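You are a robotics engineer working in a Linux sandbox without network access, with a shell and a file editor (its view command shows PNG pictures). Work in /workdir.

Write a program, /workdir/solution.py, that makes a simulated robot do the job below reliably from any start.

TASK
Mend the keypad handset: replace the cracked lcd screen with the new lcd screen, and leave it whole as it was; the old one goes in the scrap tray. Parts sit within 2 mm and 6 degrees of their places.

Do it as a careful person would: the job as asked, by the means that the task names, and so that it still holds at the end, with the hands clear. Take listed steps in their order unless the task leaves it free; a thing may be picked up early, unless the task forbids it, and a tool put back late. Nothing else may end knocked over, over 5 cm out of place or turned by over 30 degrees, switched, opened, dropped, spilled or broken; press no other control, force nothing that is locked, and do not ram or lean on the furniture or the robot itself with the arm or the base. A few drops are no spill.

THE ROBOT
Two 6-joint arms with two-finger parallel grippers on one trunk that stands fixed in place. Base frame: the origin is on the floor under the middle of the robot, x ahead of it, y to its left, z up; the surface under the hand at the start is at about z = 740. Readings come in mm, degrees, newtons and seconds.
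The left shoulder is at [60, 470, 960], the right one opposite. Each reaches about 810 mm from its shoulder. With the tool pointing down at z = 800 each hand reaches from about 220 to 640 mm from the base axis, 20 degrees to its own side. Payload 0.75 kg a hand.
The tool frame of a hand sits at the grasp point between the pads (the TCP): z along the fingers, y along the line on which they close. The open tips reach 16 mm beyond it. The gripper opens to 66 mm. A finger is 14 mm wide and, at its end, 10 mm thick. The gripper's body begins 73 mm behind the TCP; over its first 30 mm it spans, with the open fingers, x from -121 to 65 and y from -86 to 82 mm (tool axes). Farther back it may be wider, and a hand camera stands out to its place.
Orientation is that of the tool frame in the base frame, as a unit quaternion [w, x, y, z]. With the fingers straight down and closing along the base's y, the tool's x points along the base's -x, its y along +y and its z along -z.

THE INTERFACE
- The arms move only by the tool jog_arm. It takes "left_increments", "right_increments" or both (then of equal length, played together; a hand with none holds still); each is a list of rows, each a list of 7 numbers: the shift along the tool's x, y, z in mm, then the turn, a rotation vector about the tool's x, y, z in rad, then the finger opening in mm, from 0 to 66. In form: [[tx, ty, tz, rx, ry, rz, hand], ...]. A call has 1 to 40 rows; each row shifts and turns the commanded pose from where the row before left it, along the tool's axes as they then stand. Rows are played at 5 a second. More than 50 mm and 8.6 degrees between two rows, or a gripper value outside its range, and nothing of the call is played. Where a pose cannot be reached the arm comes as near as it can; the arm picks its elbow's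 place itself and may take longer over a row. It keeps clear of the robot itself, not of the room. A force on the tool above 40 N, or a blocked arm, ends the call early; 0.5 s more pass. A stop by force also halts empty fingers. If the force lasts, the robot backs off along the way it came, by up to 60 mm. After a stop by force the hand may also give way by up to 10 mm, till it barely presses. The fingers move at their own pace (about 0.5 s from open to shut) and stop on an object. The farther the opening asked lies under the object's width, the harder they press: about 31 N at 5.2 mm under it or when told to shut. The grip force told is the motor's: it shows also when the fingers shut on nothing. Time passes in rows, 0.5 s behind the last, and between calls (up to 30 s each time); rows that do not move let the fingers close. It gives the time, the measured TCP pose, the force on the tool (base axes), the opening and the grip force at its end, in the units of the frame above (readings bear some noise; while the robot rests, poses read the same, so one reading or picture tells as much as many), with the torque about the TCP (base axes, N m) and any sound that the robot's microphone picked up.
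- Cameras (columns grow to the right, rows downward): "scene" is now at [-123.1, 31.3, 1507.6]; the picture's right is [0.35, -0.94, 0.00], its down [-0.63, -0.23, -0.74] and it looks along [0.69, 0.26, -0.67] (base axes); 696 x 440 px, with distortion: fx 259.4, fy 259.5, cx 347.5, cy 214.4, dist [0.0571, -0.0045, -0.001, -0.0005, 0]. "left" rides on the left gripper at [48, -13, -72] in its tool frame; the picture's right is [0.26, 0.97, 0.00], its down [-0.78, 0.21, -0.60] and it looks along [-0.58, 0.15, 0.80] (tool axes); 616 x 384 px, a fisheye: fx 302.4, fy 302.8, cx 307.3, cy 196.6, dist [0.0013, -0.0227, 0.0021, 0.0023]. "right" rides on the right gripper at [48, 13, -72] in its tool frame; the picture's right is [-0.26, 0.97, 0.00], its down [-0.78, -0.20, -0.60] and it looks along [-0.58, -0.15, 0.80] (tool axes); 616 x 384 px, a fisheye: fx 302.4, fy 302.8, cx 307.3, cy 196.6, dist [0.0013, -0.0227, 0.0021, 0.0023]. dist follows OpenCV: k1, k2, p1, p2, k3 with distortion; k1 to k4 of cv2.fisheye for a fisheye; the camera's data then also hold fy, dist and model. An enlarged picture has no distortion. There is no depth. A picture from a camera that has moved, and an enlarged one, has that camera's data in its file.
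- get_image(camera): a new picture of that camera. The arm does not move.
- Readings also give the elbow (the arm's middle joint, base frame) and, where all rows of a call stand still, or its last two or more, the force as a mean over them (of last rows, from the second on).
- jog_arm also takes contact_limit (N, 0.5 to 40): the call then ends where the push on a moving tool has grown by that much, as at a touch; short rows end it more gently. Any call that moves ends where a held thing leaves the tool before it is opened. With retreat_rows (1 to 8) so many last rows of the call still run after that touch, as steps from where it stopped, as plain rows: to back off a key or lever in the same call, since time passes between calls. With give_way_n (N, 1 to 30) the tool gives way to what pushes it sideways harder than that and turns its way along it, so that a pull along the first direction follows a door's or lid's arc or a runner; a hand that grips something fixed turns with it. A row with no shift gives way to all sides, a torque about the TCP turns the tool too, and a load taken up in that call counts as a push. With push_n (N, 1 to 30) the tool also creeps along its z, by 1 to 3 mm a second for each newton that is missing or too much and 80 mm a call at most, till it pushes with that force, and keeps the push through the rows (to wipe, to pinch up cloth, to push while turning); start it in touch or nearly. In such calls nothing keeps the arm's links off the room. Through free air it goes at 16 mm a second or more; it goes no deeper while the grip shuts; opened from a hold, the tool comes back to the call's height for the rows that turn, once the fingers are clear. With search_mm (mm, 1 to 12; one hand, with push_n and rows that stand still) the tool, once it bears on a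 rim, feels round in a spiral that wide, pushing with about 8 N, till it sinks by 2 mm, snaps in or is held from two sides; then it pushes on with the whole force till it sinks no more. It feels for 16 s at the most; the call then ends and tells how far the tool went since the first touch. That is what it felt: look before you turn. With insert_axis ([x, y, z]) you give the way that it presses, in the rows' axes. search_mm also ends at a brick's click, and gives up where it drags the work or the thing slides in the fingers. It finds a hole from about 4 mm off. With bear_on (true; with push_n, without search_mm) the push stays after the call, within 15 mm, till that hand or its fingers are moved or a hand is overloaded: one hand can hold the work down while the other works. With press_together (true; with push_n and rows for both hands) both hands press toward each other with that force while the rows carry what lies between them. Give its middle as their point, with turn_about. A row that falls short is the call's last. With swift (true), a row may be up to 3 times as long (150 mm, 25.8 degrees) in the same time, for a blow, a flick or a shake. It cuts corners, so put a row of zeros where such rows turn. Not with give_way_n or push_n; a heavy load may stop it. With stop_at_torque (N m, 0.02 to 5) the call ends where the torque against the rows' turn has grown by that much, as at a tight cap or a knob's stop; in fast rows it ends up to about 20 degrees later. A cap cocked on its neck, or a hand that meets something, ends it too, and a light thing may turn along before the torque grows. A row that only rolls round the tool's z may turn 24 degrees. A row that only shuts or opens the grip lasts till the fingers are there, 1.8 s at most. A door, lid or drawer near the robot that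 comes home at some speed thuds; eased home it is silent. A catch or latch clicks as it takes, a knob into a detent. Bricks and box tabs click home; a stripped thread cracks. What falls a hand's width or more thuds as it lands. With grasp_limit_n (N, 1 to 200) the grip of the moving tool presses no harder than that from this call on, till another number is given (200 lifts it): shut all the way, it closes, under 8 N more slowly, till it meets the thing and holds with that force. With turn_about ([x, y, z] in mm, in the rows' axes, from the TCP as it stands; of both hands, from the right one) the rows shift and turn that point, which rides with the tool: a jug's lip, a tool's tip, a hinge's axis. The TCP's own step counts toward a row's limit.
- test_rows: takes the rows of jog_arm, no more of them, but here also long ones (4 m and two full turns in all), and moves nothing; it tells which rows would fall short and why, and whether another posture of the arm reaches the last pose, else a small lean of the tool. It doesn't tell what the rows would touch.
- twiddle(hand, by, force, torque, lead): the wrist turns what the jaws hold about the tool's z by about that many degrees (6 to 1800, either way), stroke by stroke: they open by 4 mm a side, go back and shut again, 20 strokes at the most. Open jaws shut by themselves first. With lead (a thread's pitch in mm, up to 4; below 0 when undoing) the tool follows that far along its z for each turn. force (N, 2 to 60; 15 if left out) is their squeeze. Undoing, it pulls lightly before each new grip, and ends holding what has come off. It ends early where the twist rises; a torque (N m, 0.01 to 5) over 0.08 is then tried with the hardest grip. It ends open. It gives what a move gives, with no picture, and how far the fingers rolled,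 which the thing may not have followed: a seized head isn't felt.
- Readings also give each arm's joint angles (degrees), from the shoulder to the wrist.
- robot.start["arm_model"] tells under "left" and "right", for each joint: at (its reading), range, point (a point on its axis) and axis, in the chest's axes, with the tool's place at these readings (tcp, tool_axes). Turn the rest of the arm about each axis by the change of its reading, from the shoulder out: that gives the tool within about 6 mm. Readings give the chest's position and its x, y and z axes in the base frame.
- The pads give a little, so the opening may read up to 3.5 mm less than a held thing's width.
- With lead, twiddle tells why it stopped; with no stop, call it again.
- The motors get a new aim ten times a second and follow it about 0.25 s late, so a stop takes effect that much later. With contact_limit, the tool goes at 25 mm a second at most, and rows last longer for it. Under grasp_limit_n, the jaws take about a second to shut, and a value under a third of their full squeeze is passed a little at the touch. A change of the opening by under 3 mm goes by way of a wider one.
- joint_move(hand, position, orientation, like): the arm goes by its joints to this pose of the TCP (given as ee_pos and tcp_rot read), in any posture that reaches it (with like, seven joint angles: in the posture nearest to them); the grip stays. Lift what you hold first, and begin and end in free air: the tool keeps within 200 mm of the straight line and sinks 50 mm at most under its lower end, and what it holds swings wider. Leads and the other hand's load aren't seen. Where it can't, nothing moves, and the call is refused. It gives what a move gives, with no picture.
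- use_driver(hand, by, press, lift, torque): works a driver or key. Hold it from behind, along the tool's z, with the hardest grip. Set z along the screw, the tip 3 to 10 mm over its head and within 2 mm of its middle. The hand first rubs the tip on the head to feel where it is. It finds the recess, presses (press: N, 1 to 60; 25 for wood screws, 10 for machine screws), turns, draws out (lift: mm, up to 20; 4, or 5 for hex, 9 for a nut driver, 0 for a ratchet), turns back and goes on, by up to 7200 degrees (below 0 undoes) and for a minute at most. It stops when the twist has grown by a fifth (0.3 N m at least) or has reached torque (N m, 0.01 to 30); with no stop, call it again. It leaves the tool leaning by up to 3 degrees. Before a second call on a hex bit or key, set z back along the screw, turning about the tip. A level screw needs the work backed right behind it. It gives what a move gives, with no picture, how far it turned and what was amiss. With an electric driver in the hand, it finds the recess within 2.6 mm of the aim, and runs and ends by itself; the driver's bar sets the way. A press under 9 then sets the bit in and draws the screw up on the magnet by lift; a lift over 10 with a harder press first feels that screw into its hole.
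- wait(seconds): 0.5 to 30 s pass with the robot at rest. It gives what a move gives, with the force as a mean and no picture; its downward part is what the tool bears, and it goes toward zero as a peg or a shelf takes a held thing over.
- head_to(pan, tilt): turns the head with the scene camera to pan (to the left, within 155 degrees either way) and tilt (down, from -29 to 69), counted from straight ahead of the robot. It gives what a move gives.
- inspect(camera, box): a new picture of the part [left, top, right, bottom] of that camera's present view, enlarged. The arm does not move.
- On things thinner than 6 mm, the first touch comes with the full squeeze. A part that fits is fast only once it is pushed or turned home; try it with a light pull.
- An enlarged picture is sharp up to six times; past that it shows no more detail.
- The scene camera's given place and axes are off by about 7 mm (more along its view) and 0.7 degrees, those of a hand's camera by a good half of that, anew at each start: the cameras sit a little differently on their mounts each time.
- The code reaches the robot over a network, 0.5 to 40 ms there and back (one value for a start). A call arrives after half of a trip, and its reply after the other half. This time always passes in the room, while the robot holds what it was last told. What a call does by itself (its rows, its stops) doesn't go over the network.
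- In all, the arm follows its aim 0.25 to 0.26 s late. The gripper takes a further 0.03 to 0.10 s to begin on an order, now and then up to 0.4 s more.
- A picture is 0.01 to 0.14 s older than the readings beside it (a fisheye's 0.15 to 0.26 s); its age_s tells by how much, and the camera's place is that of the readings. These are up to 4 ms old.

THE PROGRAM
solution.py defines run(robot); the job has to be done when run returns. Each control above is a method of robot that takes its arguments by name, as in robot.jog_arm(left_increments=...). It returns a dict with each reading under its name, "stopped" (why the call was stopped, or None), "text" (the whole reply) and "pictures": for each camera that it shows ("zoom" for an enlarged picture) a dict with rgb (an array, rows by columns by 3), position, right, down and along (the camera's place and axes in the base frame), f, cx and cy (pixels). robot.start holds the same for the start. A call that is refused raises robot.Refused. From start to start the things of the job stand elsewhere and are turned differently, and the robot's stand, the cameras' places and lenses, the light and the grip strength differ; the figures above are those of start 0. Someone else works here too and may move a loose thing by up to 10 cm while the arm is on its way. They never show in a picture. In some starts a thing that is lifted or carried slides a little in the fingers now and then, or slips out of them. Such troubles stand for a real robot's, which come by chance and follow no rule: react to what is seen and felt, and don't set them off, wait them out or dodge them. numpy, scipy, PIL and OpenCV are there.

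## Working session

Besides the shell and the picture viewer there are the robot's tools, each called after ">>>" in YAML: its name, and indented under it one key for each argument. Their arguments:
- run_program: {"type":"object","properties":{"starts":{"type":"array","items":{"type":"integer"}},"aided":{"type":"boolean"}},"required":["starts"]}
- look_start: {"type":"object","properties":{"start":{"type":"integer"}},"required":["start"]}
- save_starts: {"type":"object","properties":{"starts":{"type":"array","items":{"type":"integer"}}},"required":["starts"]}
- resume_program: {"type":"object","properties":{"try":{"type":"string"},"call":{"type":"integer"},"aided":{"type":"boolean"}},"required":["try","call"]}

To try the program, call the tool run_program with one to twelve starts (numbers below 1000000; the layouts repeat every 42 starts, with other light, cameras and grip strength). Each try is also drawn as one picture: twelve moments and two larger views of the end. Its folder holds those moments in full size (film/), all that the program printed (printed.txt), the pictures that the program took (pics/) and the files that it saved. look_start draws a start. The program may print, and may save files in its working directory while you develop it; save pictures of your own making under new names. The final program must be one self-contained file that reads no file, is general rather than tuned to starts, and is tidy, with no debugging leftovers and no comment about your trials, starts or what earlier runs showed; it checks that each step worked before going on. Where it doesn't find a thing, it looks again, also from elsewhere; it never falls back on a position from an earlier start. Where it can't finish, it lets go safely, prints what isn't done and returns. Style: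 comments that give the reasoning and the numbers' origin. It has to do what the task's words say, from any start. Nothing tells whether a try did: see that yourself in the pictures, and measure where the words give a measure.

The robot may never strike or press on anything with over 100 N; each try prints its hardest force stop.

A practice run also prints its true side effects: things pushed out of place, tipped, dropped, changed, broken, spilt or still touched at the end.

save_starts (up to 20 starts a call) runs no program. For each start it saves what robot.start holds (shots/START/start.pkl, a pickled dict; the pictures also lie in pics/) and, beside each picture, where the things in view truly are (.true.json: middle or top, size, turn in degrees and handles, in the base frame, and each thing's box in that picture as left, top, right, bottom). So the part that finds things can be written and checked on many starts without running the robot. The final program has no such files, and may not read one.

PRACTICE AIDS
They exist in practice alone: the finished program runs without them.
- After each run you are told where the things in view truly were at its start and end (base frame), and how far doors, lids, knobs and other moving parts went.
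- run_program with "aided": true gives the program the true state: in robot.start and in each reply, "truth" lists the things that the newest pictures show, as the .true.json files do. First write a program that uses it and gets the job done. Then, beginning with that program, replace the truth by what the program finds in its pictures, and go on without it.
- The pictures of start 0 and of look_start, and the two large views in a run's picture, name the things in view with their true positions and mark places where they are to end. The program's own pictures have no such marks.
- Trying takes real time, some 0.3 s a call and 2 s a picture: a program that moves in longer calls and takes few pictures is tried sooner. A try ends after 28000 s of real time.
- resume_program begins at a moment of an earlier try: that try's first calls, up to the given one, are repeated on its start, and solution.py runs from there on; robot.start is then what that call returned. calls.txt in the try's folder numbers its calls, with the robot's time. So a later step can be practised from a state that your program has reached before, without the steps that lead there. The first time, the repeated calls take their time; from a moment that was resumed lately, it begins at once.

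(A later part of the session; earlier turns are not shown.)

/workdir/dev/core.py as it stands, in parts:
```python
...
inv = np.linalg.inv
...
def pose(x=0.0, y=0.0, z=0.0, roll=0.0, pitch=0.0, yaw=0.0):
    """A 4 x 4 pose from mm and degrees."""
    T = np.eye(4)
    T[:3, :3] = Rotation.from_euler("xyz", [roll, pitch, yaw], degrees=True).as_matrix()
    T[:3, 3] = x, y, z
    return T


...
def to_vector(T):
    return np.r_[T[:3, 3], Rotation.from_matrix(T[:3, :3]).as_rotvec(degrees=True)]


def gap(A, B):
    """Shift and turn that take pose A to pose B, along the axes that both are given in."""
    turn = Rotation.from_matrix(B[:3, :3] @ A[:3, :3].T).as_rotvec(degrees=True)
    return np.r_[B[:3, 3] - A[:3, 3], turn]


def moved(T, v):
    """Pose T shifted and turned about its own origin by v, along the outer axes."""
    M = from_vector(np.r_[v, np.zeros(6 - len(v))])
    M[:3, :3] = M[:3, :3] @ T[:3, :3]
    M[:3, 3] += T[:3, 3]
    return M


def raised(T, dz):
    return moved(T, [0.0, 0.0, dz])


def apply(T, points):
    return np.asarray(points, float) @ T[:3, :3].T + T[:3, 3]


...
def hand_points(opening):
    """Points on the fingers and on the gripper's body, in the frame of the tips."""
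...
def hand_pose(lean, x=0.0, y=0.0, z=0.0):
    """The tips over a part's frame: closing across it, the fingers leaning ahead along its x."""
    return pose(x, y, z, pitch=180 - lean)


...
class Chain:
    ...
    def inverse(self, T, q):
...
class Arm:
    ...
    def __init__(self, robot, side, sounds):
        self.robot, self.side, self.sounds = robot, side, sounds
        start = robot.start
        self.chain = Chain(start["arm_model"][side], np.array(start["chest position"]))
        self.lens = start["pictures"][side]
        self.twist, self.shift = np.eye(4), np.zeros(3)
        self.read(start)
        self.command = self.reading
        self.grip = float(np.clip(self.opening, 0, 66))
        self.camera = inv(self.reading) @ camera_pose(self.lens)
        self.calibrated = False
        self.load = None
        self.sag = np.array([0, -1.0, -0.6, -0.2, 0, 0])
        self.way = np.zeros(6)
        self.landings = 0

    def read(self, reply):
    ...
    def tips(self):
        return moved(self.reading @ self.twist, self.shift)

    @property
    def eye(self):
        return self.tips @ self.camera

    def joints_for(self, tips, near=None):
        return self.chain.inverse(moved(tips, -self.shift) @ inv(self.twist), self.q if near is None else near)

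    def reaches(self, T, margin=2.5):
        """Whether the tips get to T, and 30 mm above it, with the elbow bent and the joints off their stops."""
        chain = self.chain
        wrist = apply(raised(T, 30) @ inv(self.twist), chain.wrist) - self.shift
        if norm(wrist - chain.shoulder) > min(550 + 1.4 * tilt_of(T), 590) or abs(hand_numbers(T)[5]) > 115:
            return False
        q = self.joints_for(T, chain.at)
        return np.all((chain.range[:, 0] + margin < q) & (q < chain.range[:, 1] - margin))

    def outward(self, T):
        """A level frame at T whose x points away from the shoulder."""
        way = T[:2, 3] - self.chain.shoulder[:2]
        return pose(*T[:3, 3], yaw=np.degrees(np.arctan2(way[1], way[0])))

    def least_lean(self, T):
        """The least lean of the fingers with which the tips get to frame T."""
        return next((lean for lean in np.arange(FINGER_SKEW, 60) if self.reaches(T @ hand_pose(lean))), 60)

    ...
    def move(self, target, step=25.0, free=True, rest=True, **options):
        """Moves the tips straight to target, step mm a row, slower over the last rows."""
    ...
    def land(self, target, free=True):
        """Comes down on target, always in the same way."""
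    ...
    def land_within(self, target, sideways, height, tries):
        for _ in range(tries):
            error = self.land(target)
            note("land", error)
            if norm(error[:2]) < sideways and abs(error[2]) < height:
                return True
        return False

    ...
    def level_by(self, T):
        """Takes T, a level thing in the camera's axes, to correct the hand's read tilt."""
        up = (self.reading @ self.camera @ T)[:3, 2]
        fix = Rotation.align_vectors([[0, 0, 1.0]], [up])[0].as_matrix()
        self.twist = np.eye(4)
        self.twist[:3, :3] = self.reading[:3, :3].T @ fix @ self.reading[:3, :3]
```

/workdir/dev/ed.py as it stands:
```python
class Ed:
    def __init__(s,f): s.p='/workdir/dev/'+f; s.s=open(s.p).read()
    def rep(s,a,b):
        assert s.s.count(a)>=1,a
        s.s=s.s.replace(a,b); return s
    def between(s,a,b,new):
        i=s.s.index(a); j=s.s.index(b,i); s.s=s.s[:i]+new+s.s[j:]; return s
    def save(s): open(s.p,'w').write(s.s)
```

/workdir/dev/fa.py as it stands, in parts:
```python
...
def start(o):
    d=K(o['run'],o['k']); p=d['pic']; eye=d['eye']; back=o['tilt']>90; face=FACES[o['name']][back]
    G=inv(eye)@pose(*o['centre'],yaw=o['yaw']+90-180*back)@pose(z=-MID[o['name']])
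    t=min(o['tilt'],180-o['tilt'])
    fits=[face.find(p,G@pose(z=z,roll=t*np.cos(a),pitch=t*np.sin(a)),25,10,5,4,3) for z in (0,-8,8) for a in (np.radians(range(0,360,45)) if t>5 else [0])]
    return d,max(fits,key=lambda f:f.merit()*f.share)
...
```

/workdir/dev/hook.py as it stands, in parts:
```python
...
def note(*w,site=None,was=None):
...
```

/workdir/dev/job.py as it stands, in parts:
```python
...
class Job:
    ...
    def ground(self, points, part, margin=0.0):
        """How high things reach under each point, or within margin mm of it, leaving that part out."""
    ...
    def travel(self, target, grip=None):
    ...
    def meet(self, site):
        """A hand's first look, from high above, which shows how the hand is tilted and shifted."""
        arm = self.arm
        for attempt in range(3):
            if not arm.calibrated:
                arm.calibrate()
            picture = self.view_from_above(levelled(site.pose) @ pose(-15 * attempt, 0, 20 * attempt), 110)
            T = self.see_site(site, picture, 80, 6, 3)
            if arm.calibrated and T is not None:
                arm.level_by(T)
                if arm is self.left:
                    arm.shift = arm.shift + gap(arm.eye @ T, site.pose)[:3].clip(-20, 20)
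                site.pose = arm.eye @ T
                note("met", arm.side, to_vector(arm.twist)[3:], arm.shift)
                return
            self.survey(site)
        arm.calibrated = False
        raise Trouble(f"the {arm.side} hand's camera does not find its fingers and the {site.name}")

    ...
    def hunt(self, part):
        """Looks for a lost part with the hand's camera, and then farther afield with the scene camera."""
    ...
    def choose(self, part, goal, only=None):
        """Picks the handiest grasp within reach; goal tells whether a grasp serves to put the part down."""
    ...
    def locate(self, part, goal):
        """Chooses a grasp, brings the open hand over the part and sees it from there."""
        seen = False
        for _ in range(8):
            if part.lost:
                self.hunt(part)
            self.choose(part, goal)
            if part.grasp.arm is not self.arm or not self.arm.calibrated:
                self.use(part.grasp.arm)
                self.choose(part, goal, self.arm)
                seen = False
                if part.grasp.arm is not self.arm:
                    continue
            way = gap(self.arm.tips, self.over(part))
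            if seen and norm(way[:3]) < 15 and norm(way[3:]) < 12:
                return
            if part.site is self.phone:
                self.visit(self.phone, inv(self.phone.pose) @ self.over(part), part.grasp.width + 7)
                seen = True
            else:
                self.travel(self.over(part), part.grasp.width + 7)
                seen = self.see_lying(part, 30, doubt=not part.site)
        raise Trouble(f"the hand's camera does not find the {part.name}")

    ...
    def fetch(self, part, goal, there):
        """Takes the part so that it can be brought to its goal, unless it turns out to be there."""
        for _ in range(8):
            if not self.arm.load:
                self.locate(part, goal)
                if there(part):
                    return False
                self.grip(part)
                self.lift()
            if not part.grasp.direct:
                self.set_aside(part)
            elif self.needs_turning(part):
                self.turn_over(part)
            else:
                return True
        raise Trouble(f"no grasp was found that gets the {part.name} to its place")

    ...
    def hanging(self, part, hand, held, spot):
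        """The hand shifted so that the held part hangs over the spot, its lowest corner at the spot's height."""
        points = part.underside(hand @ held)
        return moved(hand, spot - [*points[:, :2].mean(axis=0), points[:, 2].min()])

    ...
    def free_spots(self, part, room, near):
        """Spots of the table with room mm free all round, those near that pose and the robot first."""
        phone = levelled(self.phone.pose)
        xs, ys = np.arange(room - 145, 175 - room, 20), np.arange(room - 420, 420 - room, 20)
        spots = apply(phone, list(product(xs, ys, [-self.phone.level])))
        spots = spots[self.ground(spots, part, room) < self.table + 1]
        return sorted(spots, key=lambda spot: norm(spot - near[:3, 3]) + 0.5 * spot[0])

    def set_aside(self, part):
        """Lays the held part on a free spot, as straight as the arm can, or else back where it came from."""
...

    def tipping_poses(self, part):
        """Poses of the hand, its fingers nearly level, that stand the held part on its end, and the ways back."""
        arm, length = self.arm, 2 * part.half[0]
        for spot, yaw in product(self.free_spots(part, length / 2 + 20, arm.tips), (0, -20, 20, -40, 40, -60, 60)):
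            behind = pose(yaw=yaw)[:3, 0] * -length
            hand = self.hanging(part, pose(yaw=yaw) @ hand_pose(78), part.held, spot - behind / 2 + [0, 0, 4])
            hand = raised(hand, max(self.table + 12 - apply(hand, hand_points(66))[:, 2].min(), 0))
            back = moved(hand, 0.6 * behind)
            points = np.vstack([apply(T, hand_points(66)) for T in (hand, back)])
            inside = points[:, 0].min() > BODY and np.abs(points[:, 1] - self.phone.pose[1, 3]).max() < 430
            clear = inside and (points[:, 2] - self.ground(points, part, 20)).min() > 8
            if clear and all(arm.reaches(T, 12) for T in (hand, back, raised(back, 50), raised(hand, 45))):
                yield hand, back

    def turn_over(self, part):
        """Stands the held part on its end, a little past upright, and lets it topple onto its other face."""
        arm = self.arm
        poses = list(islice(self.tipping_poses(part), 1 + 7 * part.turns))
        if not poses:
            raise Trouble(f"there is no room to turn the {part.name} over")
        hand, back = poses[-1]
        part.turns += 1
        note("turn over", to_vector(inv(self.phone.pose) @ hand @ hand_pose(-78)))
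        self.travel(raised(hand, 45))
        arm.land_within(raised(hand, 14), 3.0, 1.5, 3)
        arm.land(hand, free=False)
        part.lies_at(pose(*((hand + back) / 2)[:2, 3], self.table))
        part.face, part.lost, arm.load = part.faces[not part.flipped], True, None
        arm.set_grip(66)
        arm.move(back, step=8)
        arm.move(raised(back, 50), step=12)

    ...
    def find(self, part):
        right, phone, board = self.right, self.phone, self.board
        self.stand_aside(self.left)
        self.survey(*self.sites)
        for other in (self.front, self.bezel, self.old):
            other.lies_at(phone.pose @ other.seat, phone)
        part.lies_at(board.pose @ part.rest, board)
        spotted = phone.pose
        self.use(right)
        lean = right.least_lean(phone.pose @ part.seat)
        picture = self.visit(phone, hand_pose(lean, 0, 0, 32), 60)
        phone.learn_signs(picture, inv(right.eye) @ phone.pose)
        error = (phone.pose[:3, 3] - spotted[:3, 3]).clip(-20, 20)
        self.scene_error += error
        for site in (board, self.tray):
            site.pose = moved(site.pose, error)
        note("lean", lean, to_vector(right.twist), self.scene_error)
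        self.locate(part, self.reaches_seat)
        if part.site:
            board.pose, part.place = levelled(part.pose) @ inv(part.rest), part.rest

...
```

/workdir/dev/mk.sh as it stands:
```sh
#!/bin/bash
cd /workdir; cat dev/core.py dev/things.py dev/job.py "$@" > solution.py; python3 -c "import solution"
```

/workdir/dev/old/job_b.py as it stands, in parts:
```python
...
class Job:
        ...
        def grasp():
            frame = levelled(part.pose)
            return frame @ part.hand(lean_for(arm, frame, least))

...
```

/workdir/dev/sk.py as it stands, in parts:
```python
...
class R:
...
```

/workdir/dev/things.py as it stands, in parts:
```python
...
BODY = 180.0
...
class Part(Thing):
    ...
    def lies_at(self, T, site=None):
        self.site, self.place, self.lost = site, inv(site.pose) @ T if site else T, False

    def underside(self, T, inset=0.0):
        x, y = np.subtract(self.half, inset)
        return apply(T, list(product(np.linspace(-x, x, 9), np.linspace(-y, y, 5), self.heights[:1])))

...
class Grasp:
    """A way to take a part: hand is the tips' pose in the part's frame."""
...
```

```bash
cd /workdir; python3 - <<'E'
import sys; sys.path.insert(0,'dev')
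from ed import Ed
c=Ed('core.py')
c.rep('self.twist, self.shift = np.eye(4), np.zeros(3)','self.twist, self.shift = np.zeros(3), np.zeros(3)')
c.rep('''        return moved(self.reading @ self.twist, self.shift)
''','''        return moved(moved(self.reading, [0, 0, 0, *self.outward(self.reading)[:3, :3] @ self.twist]), self.shift)
''')
c.between('    def joints_for','    def reaches','''    def as_read(self, tips):
        """What the readings will say when the tips are truly there."""
        T = moved(tips, -self.shift)
        return moved(T, [0, 0, 0, *self.outward(T)[:3, :3] @ -self.twist])

    def joints_for(self, tips, near=None):
        return self.chain.inverse(self.as_read(tips), self.q if near is None else near)

''')
c.rep('wrist = apply(raised(T, 30) @ inv(self.twist), chain.wrist) - self.shift','wrist = apply(self.as_read(raised(T, 30)), chain.wrist)')
i=c.s.index('        fix = Rotation.align_vectors([[0, 0, 1.0]], [up])')
c.s=c.s[:i]+'''        fix = Rotation.align_vectors([[0, 0, 1.0]], [up])[0].as_rotvec(degrees=True)
        self.twist = fix @ self.outward(self.reading)[:3, :3]
'''
c.save()
j=Ed('job.py').rep('to_vector(arm.twist)[3:]','arm.twist').rep('to_vector(right.twist)','right.twist').save()
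E
cat > /tmp/tp.py <<'E'
exec(open('/workdir/dev/sk.py').read().split('L=[]')[0])
from collections import Counter
for run in ('043:99','043:101','043:100','043:102'):
  for side in ('right','left'):
    r=R(run); job=Job(r); tr={t['name']:t for t in r.start['truth']}
    for site,n in zip(job.sites,('phone holder','spare screen board','scrap tray')): site.pose=pose(*tr[n]['centre'][:2],740+site.level,yaw=tr[n]['yaw']+90)
    for p in job.parts: p.lies_at(job.phone.pose@p.seat,job.phone)
    arm=job.arm=getattr(job,side); part=job.bezel; part.site=None; part.grasp=Grasp(arm,part,-26,0,10,0); part.held=inv(part.grasp.hand); arm.load=part
    C=Counter(); length=2*part.half[0]
    for spot,yaw in product(job.free_spots(part,length/2+20,job.phone.pose)[::3],range(-100,101,20)):
        behind=pose(yaw=yaw)[:3,0]*-length
        hand=job.hanging(part,pose(yaw=yaw)@hand_pose(78),part.held,spot-behind/2+[0,0,4]); h0=hand[2,3]
        hand=raised(hand,max(job.table+12-apply(hand,hand_points(66))[:,2].min(),0)); back=moved(hand,.6*behind)
        pts=np.vstack([apply(T,hand_points(66)) for T in (hand,back)])
        why='body' if pts[:,0].min()<BODY else 'side' if np.abs(pts[:,1]-job.phone.pose[1,3]).max()>430 else 'ground' if (pts[:,2]-job.ground(pts,part,20)).min()<8 else 'reach' if not all(arm.reaches(T,3) for T in (hand,back)) else 'margin' if not all(arm.reaches(T,12) for T in (hand,back,raised(back,50),raised(hand,45))) else 'OK'
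        C[yaw,why]+=1
    print(run,side,job.phone.pose[:2,3],'h %.0f %.0f'%(h0-740,hand[2,3]-740),' | '.join('%d: '%y+' '.join('%s%d'%(w[0],C[y,w]) for w in ('ground','reach','margin','OK') if C[y,w]) for y in range(-100,101,20)))
print(arm.chain.range, arm.chain.wrist)
E
python3 /tmp/tp.py
```

```text
043:99 right [365.00 -50.00] h 33 53 -100: g23 r4 | -80: g26 r1 | -60: g21 | -40: g19 | -20: g20 r1 | 0: g19 r4 | 20: g19 r1 | 40: g19 r1 | 60: g23 r2 | 80: g29 r4 | 100: g30 r3
043:99 left [365.00 -50.00] h 33 53 -100: g23 r1 m2 O1 | -80: g26 O1 | -60: g21 | -40: g19 | -20: g20 r1 | 0: g19 r4 | 20: g19 m1 | 40: g19 O1 | 60: g23 m1 O1 | 80: g29 r1 m3 | 100: g30 r3
043:101 right [515.00 -150.00] h 33 53 -100: g24 r7 O1 | -80: g27 r4 m1 | -60: g30 r2 m1 O2 | -40: g31 r3 O2 | -20: g29 r23 m1 | 0: g28 r27 | 20: g27 r15 O4 | 40: g32 r5 m3 | 60: g34 r3 | 80: g32 r4 | 100: g25 r11
043:101 left [515.00 -150.00] h 33 53 -100: g24 r8 | -80: g27 r5 | -60: g30 r4 m1 | -40: g31 r5 | -20: g29 r16 m8 | 0: g28 r9 m4 O14 | 20: g27 r6 m1 O12 | 40: g32 r2 m5 O1 | 60: g34 r3 | 80: g32 r4 | 100: g25 r11
043:100 right [415.00 50.00] h 33 53 -100: g21 r9 | -80: g23 r7 | -60: g28 O1 | -40: g30 O1 | -20: g29 r7 m1 O1 | 0: g32 r10 | 20: g34 r3 | 40: g34 r1 | 60: g34 r2 | 80: g35 r6 m1 | 100: g30 r11 m1
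043:100 left [415.00 50.00] h 33 53 -100: g21 r3 m5 O1 | -80: g23 r2 O5 | -60: g28 r1 | -40: g30 r1 | -20: g29 r9 | 0: g32 r10 | 20: g34 r2 m1 | 40: g34 O1 | 60: g34 O2 | 80: g35 r4 m2 O1 | 100: g30 r11 m1
043:102 right [415.00 -150.00] h 33 53 -100: g21 r5 m4 O5 | -80: g23 r4 m2 O6 | -60: g22 r4 m3 O3 | -40: g23 r5 m1 | -20: g19 r16 | 0: g18 r20 | 20: g22 r7 m2 | 40: g24 r3 m1 | 60: g26 r5 | 80: g34 r3 | 100: g29 r8
043:102 left [415.00 -150.00] h 33 53 -100: g21 r13 m1 | -80: g23 r9 m2 O1 | -60: g22 r8 O2 | -40: g23 r6 | -20: g19 r14 m2 | 0: g18 r10 m6 O4 | 20: g22 r5 O4 | 40: g24 r1 m1 O2 | 60: g26 r4 m1 | 80: g34 r3 | 100: g29 r8
[[-175.00 175.00]
 [-104.00 70.00]
 [2.00 178.00]
 [-175.00 175.00]
 [-105.00 126.00]
 [-175.00 175.00]] [-3.79 -0.01 -214.76]
```

```bash
cd /workdir; python3 - <<'E'
s=open('/tmp/tp.py').read()
s=s[:s.index('    C=Counter()')]+'''    out=[]; length=2*part.half[0]
    for lean in (78,70,62):
      C=Counter()
      for spot,yaw in product(job.free_spots(part,length/2+20,job.phone.pose)[::3],range(-100,101,20)):
        behind=pose(yaw=yaw)[:3,0]*-length
        hand=job.hanging(part,pose(yaw=yaw)@hand_pose(lean),part.held,spot-behind/2+[0,0,4]); h0=hand[2,3]
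        pts=np.vstack([apply(T,hand_points(66)) for T in (hand,moved(hand,.6*behind))])
        lift=max((job.ground(pts,part,20)-pts[:,2]).max()+10,0); hand=raised(hand,lift); back=moved(hand,.6*behind)
        if pts[:,0].min()<BODY or np.abs(pts[:,1]-job.phone.pose[1,3]).max()>430 or lift>36: continue
        if all(arm.reaches(T,10) for T in (hand,back,raised(back,50),raised(hand,45))): C['OK']+=1; C['low']+=lift<20
        else:
            q=arm.joints_for(hand,arm.chain.at); m=np.minimum(q-arm.chain.range[:,0],arm.chain.range[:,1]-q); C['j%d'%m.argmin() if m.min()<10 else 'far']+=1
      out.append((lean,dict(C)))
    print(run,side,job.phone.pose[:2,3],str(out).replace('np.int64',''))
'''
open('/tmp/tp2.py','w').write(s)
E
python3 /tmp/tp2.py
```

```text
043:99 right [365.00 -50.00] [(78, {'j5': 39, 'OK': 39, 'low': (0), 'j3': 2, 'j1': 27, 'far': 2}), (70, {'j5': 44, 'far': 5, 'OK': 45, 'low': (45), 'j1': 126, 'j3': 1}), (62, {'j4': 3, 'far': 11, 'j5': 50, 'OK': 77, 'low': (53), 'j1': 129, 'j3': 1})]
043:99 left [365.00 -50.00] [(78, {'j5': 29, 'j1': 66, 'far': 6, 'OK': 8, 'low': (5)}), (70, {'j5': 51, 'j1': 74, 'OK': 79, 'low': (9), 'far': 14, 'j3': 3}), (62, {'OK': 103, 'low': (93), 'j5': 57, 'far': 16, 'j1': 86, 'j3': 7, 'j4': 2})]
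043:101 right [515.00 -150.00] [(78, {'j5': 58, 'OK': 76, 'low': (10), 'j1': 117, 'far': 6, 'j3': 5}), (70, {'j5': 59, 'OK': 90, 'low': (89), 'j1': 254, 'j3': 10, 'far': 6}), (62, {'far': 12, 'j1': 255, 'OK': 109, 'low': (100), 'j5': 52, 'j3': 5})]
043:101 left [515.00 -150.00] [(78, {'j5': 119, 'j1': 76, 'OK': 31, 'low': (31), 'j3': 22, 'j4': 14}), (70, {'j5': 135, 'j1': 138, 'OK': 68, 'low': (34), 'j3': 46, 'j4': 22, 'far': 10}), (62, {'j5': 135, 'j1': 112, 'OK': 83, 'low': (83), 'far': 20, 'j3': 58, 'j4': 25})]
043:100 right [415.00 50.00] [(78, {'OK': 57, 'low': (4), 'j5': 47, 'j1': 55, 'j4': 2, 'far': 11, 'j3': 2}), (70, {'OK': 71, 'low': (71), 'j5': 117, 'j1': 157, 'far': 8, 'j3': 2}), (62, {'j5': 133, 'j1': 163, 'OK': 82, 'low': (80), 'far': 8, 'j3': 7, 'j4': 2})]
043:100 left [415.00 50.00] [(78, {'j1': 136, 'j3': 7, 'j5': 21, 'OK': 10, 'low': (6)}), (70, {'j1': 140, 'j5': 67, 'far': 14, 'OK': 126, 'low': (11), 'j3': 8}), (62, {'j1': 141, 'OK': 163, 'low': (146), 'j5': 65, 'far': 19, 'j3': 7})]
043:102 right [415.00 -150.00] [(78, {'j3': 8, 'j1': 55, 'OK': 58, 'low': (17), 'j5': 68, 'far': 5}), (70, {'j3': 18, 'j1': 159, 'OK': 86, 'low': (66), 'far': 10, 'j5': 69}), (62, {'j3': 11, 'j1': 163, 'OK': 127, 'low': (106), 'j5': 56, 'far': 13})]
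043:102 left [415.00 -150.00] [(78, {'j1': 70, 'OK': 15, 'low': (14), 'j5': 77, 'j3': 21, 'far': 2, 'j4': 9}), (70, {'j1': 110, 'OK': 72, 'low': (18), 'far': 20, 'j5': 82, 'j4': 22, 'j3': 36}), (62, {'j1': 92, 'OK': 86, 'low': (86), 'j5': 93, 'j3': 45, 'far': 24, 'j4': 30})]
```

```bash
cd /workdir; python3 - <<'E'
import sys; sys.path.insert(0,'dev')
from ed import Ed
j=Ed('job.py')
j.between('        for spot, yaw in product(self.free_spots(part, length / 2 + 20','    def turn_over','''        spots = self.free_spots(part, length / 2 + 20, arm.tips)
        for lean, spot, yaw in product((78, 70), spots, sorted(range(-100, 101, 20), key=abs)):
            behind = pose(yaw=yaw)[:3, 0] * -length
            hand = self.hanging(part, pose(yaw=yaw) @ hand_pose(lean), part.held, spot - behind / 2 + [0, 0, 4])
            points = np.vstack([apply(moved(hand, share * behind), hand_points(66)) for share in (0, 0.6)])
            lift = max((self.ground(points, part, 20) - points[:, 2]).max() + 10, 0)
            if lift < 32 and points[:, 0].min() > BODY and np.abs(points[:, 1] - self.phone.pose[1, 3]).max() < 430:
                hand, back = raised(hand, lift), moved(hand, 0.6 * behind + [0, 0, lift])
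                if all(arm.reaches(T, 10) for T in (hand, back, raised(back, 50), raised(hand, 45))):
                    yield hand, back

''')
j.rep('''        for _ in range(8):
            if part.lost:
                self.hunt(part)
            self.choose(part, goal)
''','''        for look in range(8):
            if part.lost:
                self.hunt(part)
            if look < 4 or not seen:
                self.choose(part, goal)
''')
j.rep('''                if there(part):
                    return False
''','''                if there(part):
                    return False
                if len(part.misses) > 2 and not part.site:
                    self.drag(part)
                    continue
''')
j.rep('''    def tipping_poses''','''    def drag(self, part):
        """Sets the shut fingers lightly on a part that is hemmed in, or into its window, and draws it into the open."""
        arm, points = self.arm, part.underside(part.pose)
        way = min((50 * pose(yaw=yaw)[:3, 0] for yaw in range(0, 360, 15)),
                  key=lambda way: sum(self.ground(points + share * way, part, 8).sum() for share in (0.2, 0.5, 1)))
        start = arm.outward(part.pose @ pose(z=part.heights[0] + 1))
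        start = start @ hand_pose(arm.least_lean(moved(start, way)) + 4)
        end = moved(start, way)
        end[2, 3] = min(end[2, 3], self.ground(end[None, :3, 3], part, 10)[0] + 1.5)
        note("drag", way)
        self.travel(raised(start, 35), 0)
        arm.land_within(raised(start, 14), 2.0, 1.5, 3)
        arm.land(start, free=False)
        part.lies_at(moved(part.pose, gap(start, end)[:3]))
        part.misses, part.lost = [], True
        arm.move(end, step=4, free=False)
        arm.move(raised(arm.tips, 30), step=8, free=False)

    def tipping_poses''')
j.save()
E
cat > dev/flip.py <<'E'


# ---- dev: parts are turned over or dragged on purpose, and the job has to go on from there
_park, _seat = Job.park, Job.seat
def _upset(job, part):
    if getattr(part, 'upset', False): return
    old = Job.needs_turning
    Job.needs_turning = lambda s, p: p is part
    t = Job.turn_over
    def once(s, p):
        t(s, p); part.upset = True; raise StopIteration
    Job.turn_over = once
    try:
        if not job.arm.load and part.site:
            Job.needs_turning = old
            job.fetch(part, lambda p, g: True, lambda p: False); job.set_aside(part)
            Job.needs_turning = lambda s, p: p is part
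            job.locate(part, job.reaches_seat); job.drag(part)
        job.fetch(part, None, lambda p: False)
    except StopIteration: pass
    finally: Job.turn_over, Job.needs_turning = t, old
def seat(job, part):
    if part.name in UPSET: _upset(job, part); note('UPSET', part.name)
    _seat(job, part)
Job.seat = seat
UPSET = ('new screen', 'bezel', 'front')
E
sed -i 's/for l in L if .TROUBLE. in l\])/for l in L if "TROUBLE" in l and "injected" not in l][:5], "injected", sum("DROP" in l for l in L))/; s/l\[:90\]/l.replace("   TROUBLE the","")[:70]/' dev/hook.py; dev/mk.sh dev/hook.py dev/flip.py
```

```text
(no output)
```

>>> run_program:
  starts: [99,101,96,100]
  aided: true

```text
start 99: the program ran to its end; ended at 1213 s after 465 calls; force stops 0; side effects: none; picture: runs/044_start99/film.png
truly, at the start (base frame, mm): new lcd screen middle [311.0, -229.0, 755.0], turned -92.0 degrees; keypad phone middle [365.0, -50.0, 767.0], turned -90.0 degrees; keypad middle [337.0, -50.0, 774.0], turned -90.0 degrees; screen bezel middle [389.0, -50.0, 773.0], turned -90.0 degrees; phone front middle [365.0, -50.0, 772.0], turned -90.0 degrees; cracked lcd screen middle [389.0, -50.0, 772.0], turned -90.0 degrees; scrap top [356.0, 127.0, 744.0], turned -119.0 degrees; spare screen board middle [355.0, -259.0, 750.0], turned -92.0 degrees; scrap tray middle [356.0, 127.0, 751.0], turned -119.0 degrees; phone holder middle [365.0, -50.0, 753.0], turned -90.0 degrees; pressure plate middle [465.0, -533.0, 757.0], turned -90.0 degrees; keypad phone leaflet middle [729.0, -103.0, 873.0], turned -101.0 degrees; replacement screen middle [305.0, -533.0, 754.0], turned -90.0 degrees; foam pad middle [465.0, -625.0, 755.0], turned -90.0 degrees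; phone board middle [385.0, -625.0, 746.0], turned -90.0 degrees
truly, at the end (base frame, mm): new lcd screen middle [296.0, -134.0, 758.0], turned -166.0 degrees; keypad phone middle [365.0, -50.0, 767.0], turned -90.0 degrees; keypad middle [337.0, -50.0, 774.0], turned -90.0 degrees; screen bezel middle [403.0, -140.0, 742.0], turned -107.0 degrees; phone front middle [355.0, -295.0, 757.0], turned -92.0 degrees; cracked lcd screen middle [357.0, 130.0, 746.0], turned -22.0 degrees; scrap top [356.0, 127.0, 744.0], turned -119.0 degrees; spare screen board middle [355.0, -259.0, 750.0], turned -92.0 degrees; replacement screen middle [305.0, -533.0, 754.0], turned -90.0 degrees; folded blue t-shirt middle [405.0, 546.0, 769.0], turned -89.0 degrees; folded blue t-shirt middle [411.0, 538.0, 749.0], turned -91.0 degrees; scrap tray middle [356.0, 127.0, 751.0], turned -119.0 degrees; pressure plate middle [465.0, -533.0, 757.0], turned -90.0 degrees; phone holder middle [365.0, -50.0, 753.0], turned -90.0 degrees; purple phone middle [305.0, -625.0, 757.0], turned -90.0 degrees; phone board middle [385.0, -625.0, 746.0], turned -90.0 degrees
Stopped, because the new screen was not found.
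Not done: seat the new screen.
Not done: seat the bezel.
Not done: seat the front.
calls 465 downs 0 stirs 0 lands 22 ['62 right arm was stopped: stopped in row 8 (right hand): the held thin', '195 new screen was not found', '211 new screen was not found', '227 new screen was not found', '243 new screen was not found'] injected 0

start 101: the program ran to its end; ended at 606 s after 321 calls; force stops 1, the hardest at 41 N; side effects: none; picture: runs/044_start101/film.png
truly, at the start (base frame, mm): new lcd screen middle [439.0, -264.0, 755.0], turned -115.0 degrees; keypad middle [487.0, -150.0, 774.0], turned -90.0 degrees; phone front middle [515.0, -150.0, 772.0], turned -90.0 degrees; cracked lcd screen middle [539.0, -150.0, 772.0], turned -90.0 degrees; scrap top [478.0, 20.0, 744.0], turned -77.0 degrees; scrap tray middle [478.0, 20.0, 751.0], turned -77.0 degrees; phone holder middle [515.0, -150.0, 753.0], turned -90.0 degrees; spare screen board middle [467.0, -308.0, 750.0], turned -115.0 degrees
truly, at the end (base frame, mm): new lcd screen middle [539.0, -150.0, 772.0], turned -90.0 degrees; keypad phone middle [515.0, -150.0, 767.0], turned -90.0 degrees; keypad middle [487.0, -150.0, 774.0], turned -90.0 degrees; screen bezel middle [393.0, -346.0, 756.0], turned -104.0 degrees; phone front middle [452.0, -342.0, 757.0], turned -116.0 degrees; cracked lcd screen middle [475.0, 18.0, 746.0], turned -41.0 degrees; scrap top [478.0, 20.0, 744.0], turned -77.0 degrees; spare screen board middle [467.0, -308.0, 750.0], turned -115.0 degrees; folded blue t-shirt middle [555.0, 446.0, 769.0], turned -89.0 degrees; folded blue t-shirt middle [561.0, 438.0, 749.0], turned -91.0 degrees; phone holder middle [515.0, -150.0, 753.0],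 turned -90.0 degrees; replacement screen middle [455.0, -633.0, 754.0], turned -90.0 degrees; scrap tray middle [478.0, 20.0, 751.0], turned -77.0 degrees
Stopped, because the right arm was stopped: out of reach.
Not done: seat the bezel.
Not done: seat the front.
calls 318 downs 1 stirs 0 lands 24 ['112 right arm was stopped: stopped in row 5 (right hand): the held thi', '134 right arm was stopped: out of reach', '161 right arm was stopped: out of reach', '238 right arm was stopped: stopped in row 11 (right hand): the force o', '258 right arm was stopped: out of reach'] injected 0

start 96: the program ran to its end; ended at 990 s after 472 calls; force stops 0; side effects: none; picture: runs/044_start96/film.png
truly, at the start (base frame, mm): new lcd screen middle [362.0, -279.0, 755.0], turned -73.0 degrees; keypad phone middle [415.0, -100.0, 767.0], turned -90.0 degrees; keypad middle [387.0, -100.0, 774.0], turned -90.0 degrees; phone front middle [415.0, -100.0, 772.0], turned -90.0 degrees; cracked lcd screen middle [439.0, -100.0, 772.0], turned -90.0 degrees; scrap top [435.0, 81.0, 744.0], turned -65.0 degrees; spare screen board middle [412.0, -293.0, 750.0], turned -73.0 degrees; phone holder middle [415.0, -100.0, 753.0], turned -90.0 degrees; replacement screen middle [355.0, -583.0, 754.0], turned -90.0 degrees; scrap tray middle [435.0, 81.0, 751.0], turned -65.0 degrees; pressure plate middle [515.0, -583.0, 757.0], turned -90.0 degrees; purple phone middle [355.0, -675.0, 757.0], turned -90.0 degrees; phone board middle [435.0, -675.0, 746.0], turned -90.0 degrees
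truly, at the end (base frame, mm): new lcd screen middle [439.0, -100.0, 772.0], turned -90.0 degrees; keypad phone middle [415.0, -100.0, 767.0], turned -90.0 degrees; keypad middle [387.0, -100.0, 774.0], turned -90.0 degrees; screen bezel middle [439.0, -100.0, 773.0], turned -89.0 degrees; phone front middle [415.0, -100.0, 772.0], turned -90.0 degrees; cracked lcd screen middle [436.0, 83.0, 746.0], turned -16.0 degrees; scrap top [435.0, 81.0, 744.0], turned -65.0 degrees; spare screen board middle [413.0, -292.0, 750.0], turned -73.0 degrees; folded blue t-shirt middle [455.0, 496.0, 769.0], turned -89.0 degrees; folded blue t-shirt middle [461.0, 488.0, 749.0], turned -91.0 degrees; replacement screen middle [355.0, -583.0, 754.0], turned -90.0 degrees; phone holder middle [415.0, -100.0, 753.0], turned -90.0 degrees; scrap tray middle [435.0, 81.0, 751.0], turned -65.0 degrees; pressure plate middle [515.0, -583.0, 757.0], turned -90.0 degrees; purple phone middle [355.0, -675.0, 757.0], turned -90.0 degrees; phone board middle [435.0, -675.0, 746.0], turned -90.0 degrees
calls 472 downs 3 stirs 3 lands 40 ['60 right arm was stopped: stopped in row 8 (right hand): the held thin', '105 right arm was stopped: stopped in row 14 (right hand): the held th', '183 right arm was stopped: out of reach', '287 right arm was stopped: stopped in row 7 (right hand): the held thi', '308 right arm was stopped: out of reach'] injected 0

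start 100: the program ran to its end; ended at 1318 s after 611 calls; force stops 1, the hardest at 40 N; side effects: none; picture: runs/044_start100/film.png
truly, at the start (base frame, mm): new lcd screen middle [320.0, -89.0, 755.0], turned -106.0 degrees; keypad phone middle [415.0, 50.0, 767.0], turned -90.0 degrees; keypad middle [387.0, 50.0, 774.0], turned -90.0 degrees; phone front middle [415.0, 50.0, 772.0], turned -90.0 degrees; cracked lcd screen middle [439.0, 50.0, 772.0], turned -90.0 degrees; scrap top [375.0, 229.0, 744.0], turned -85.0 degrees; scrap tray middle [375.0, 229.0, 751.0], turned -85.0 degrees; spare screen board middle [354.0, -128.0, 750.0], turned -106.0 degrees; phone holder middle [415.0, 50.0, 753.0], turned -90.0 degrees
truly, at the end (base frame, mm): new lcd screen middle [439.0, 50.0, 772.0], turned -90.0 degrees; keypad phone middle [415.0, 50.0, 767.0], turned -90.0 degrees; keypad middle [387.0, 50.0, 774.0], turned -90.0 degrees; screen bezel middle [439.0, 50.0, 773.0], turned 90.0 degrees; phone front middle [415.0, 50.0, 772.0], turned -90.0 degrees; cracked lcd screen middle [375.0, 226.0, 746.0], turned -126.0 degrees; scrap top [375.0, 229.0, 744.0], turned -85.0 degrees; replacement screen middle [355.0, -433.0, 754.0], turned -90.0 degrees; scrap tray middle [375.0, 229.0, 751.0], turned -85.0 degrees; purple phone middle [355.0, -525.0, 757.0], turned -90.0 degrees; spare screen board middle [354.0, -128.0, 750.0], turned -106.0 degrees; pressure plate middle [515.0, -433.0, 757.0], turned -90.0 degrees; phone board middle [435.0, -525.0, 746.0], turned -90.0 degrees; foam pad middle [515.0, -525.0, 755.0], turned -90.0 degrees; bed pad middle [355.0, -617.0, 755.0], turned -90.0 degrees; phone holder middle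 [415.0, 50.0, 753.0], turned -90.0 degrees
calls 611 downs 3 stirs 1 lands 61 ['60 right arm was stopped: stopped in row 13 (right hand): the held thi', '103 left arm was stopped: stopped in row 6 (left hand): the held thing', '132 right arm was stopped: stopped in row 12 (right hand): the held th', '260 new screen has slid in the fingers', '339 right arm was stopped: stopped in row 8 (right hand): the held thi'] injected 0
```

```bash
cd /workdir; ls; ls dev; wc -l dev/core.py dev/things.py dev/job.py; cat dev/mk.sh; cat dev/hook.py | head -60
```

```text
dev
pics
runs
shots
solution.py
start0
an1.py
an2.py
an3.py
an4.py
an5.py
an6.py
an7.py
an8.py
an9.py
ba1.py
ba2.py
ba3.py
ba4.py
ba5.py
ba6.py
ba7.py
ba8.py
base.py
bl.py
bz.py
calls.py
core.py
depths.py
devtools.py
drop.py
drops.py
ds.pkl
ds.py
ds2.pkl
ds3.pkl
e1.py
e2.py
e3.py
e4.py
e5.py
e6.py
e7.py
e8.py
ed.py
fa.py
fl.py
flip.py
fr.py
fv.py
fw.py
hook.py
inj.py
job.py
kin.py
mk.sh
mont.py
n.sh
off.py
old
reach.py
reach2.py
s.sh
see.py
sk.py
slides.py
t1.py
t2.py
t3.py
t4.py
t5.py
t6.py
things.py
tr.py
trk.py
tw.py
vis.py
x1.py
x2.py
x3.py
x4.py
xs.sh
zoom.py
  628 dev/core.py
  304 dev/things.py
  800 dev/job.py
 1732 total
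#!/bin/bash
cd /workdir; cat dev/core.py dev/things.py dev/job.py "$@" > solution.py; python3 -c "import solution"


# ---------------- dev only
import pickle, traceback
from PIL import Image
np.set_printoptions(linewidth=200,formatter={'float':lambda x:'%.2f'%x})
class Log:
    def __init__(s,robot):
        s.robot=robot; s.start=robot.start; s.Refused=robot.Refused; s.log=[]
    def __getattr__(s,n):
        f=getattr(s.robot,n)
        def g(**kw):
            r=f(**kw)
            d={k:v for k,v in r.items() if k not in('pictures',)}
            s.log.append((n,kw,d))
            for l in r['text'].split('\n'):
                if l.startswith('heard') or 'stopped' in l or 'out of reach' in l: note('   >>',l)
            return r
        return g
_N={'n':0,'pic':None,'lines':[],'robot':None}
def note(*w,site=None,was=None):
    c=len(_N['robot'].log)
    if len(w)==5 and isinstance(w[2],Fit):
        what,th,fit,pic,eye=w
        if fit.T is None: fit=Fit(pose(z=100),0,0,None)
        lk=fit.face or getattr(th,'face',th)
        if pic['rgb'] is not _N['pic']:
            _N['pic']=pic['rgb']; _N['n']+=1; _N['fits']=[]
            Image.fromarray(pic['rgb']).save('k%03d.jpg'%_N['n'],quality=97)
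        _N['fits'].append((what,th.name,fit.T,lk.model(fit.T)))
        pickle.dump(dict(pic={**{k:v for k,v in pic.items() if k not in('rgb','colours')},'clear':cv2.imencode('.png',np.uint8(pic['clear']))[1]},fits=_N['fits'],eye=eye,call=c),open('k%03d.pkl'%_N['n'],'wb'))
        T=eye@fit.T if site is None else inv(site.pose)@eye@fit.T
        if was is not None: T=inv(was)@eye@fit.T
        line='%d k%d %s %s %d/%d+%d %s'%(c,_N['n'],what,th.name+('(BACK)' if hasattr(th,'faces') and lk is th.faces[1] else ''),fit.hits,fit.shown,getattr(fit,'signs',0),to_vector(T))
    else: line='%d   '%c+' '.join(str(x) for x in w)
    _N['lines'].append(line)
_rd=Arm.read; _N['st']=[]
def _read(s,r):
    _rd(s,r)
    if hasattr(s,'command'): _N['st'].append((len(_N['robot'].log),s.side,s.q.copy(),s.chain.inverse(s.command,s.q),s.chain.forward(s.q),np.r_[r[s.side+'_force'],r[s.side+'_moment']],s.sag.copy()))
Arm.read=_read
_run=run
def run(robot):
    robot=Log(robot); _N['robot']=robot
    try: _run(robot)
    except Exception:
        _N['lines'].append(traceback.format_exc()); print(traceback.format_exc()[-150:])
    finally:
        L=_N['lines']; print('calls',len(robot.log),'downs',sum(' down [' in l and 'set' not in l for l in L),'stirs',sum('stirred' in l for l in L),'lands',sum(' land ' in l for l in L),[l.replace("   TROUBLE the","")[:70] for l in L if "TROUBLE" in l and "injected" not in l][:5], "injected", sum("DROP" in l for l in L))
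        pickle.dump(_N['st'],open('st.pkl','wb'))
        open('notes.txt','w').write('\n'.join(_N['lines'])+'\n')
        pickle.dump(({k:v for k,v in robot.start.items() if k!='pictures'},robot.log),open('log.pkl','wb'))
```

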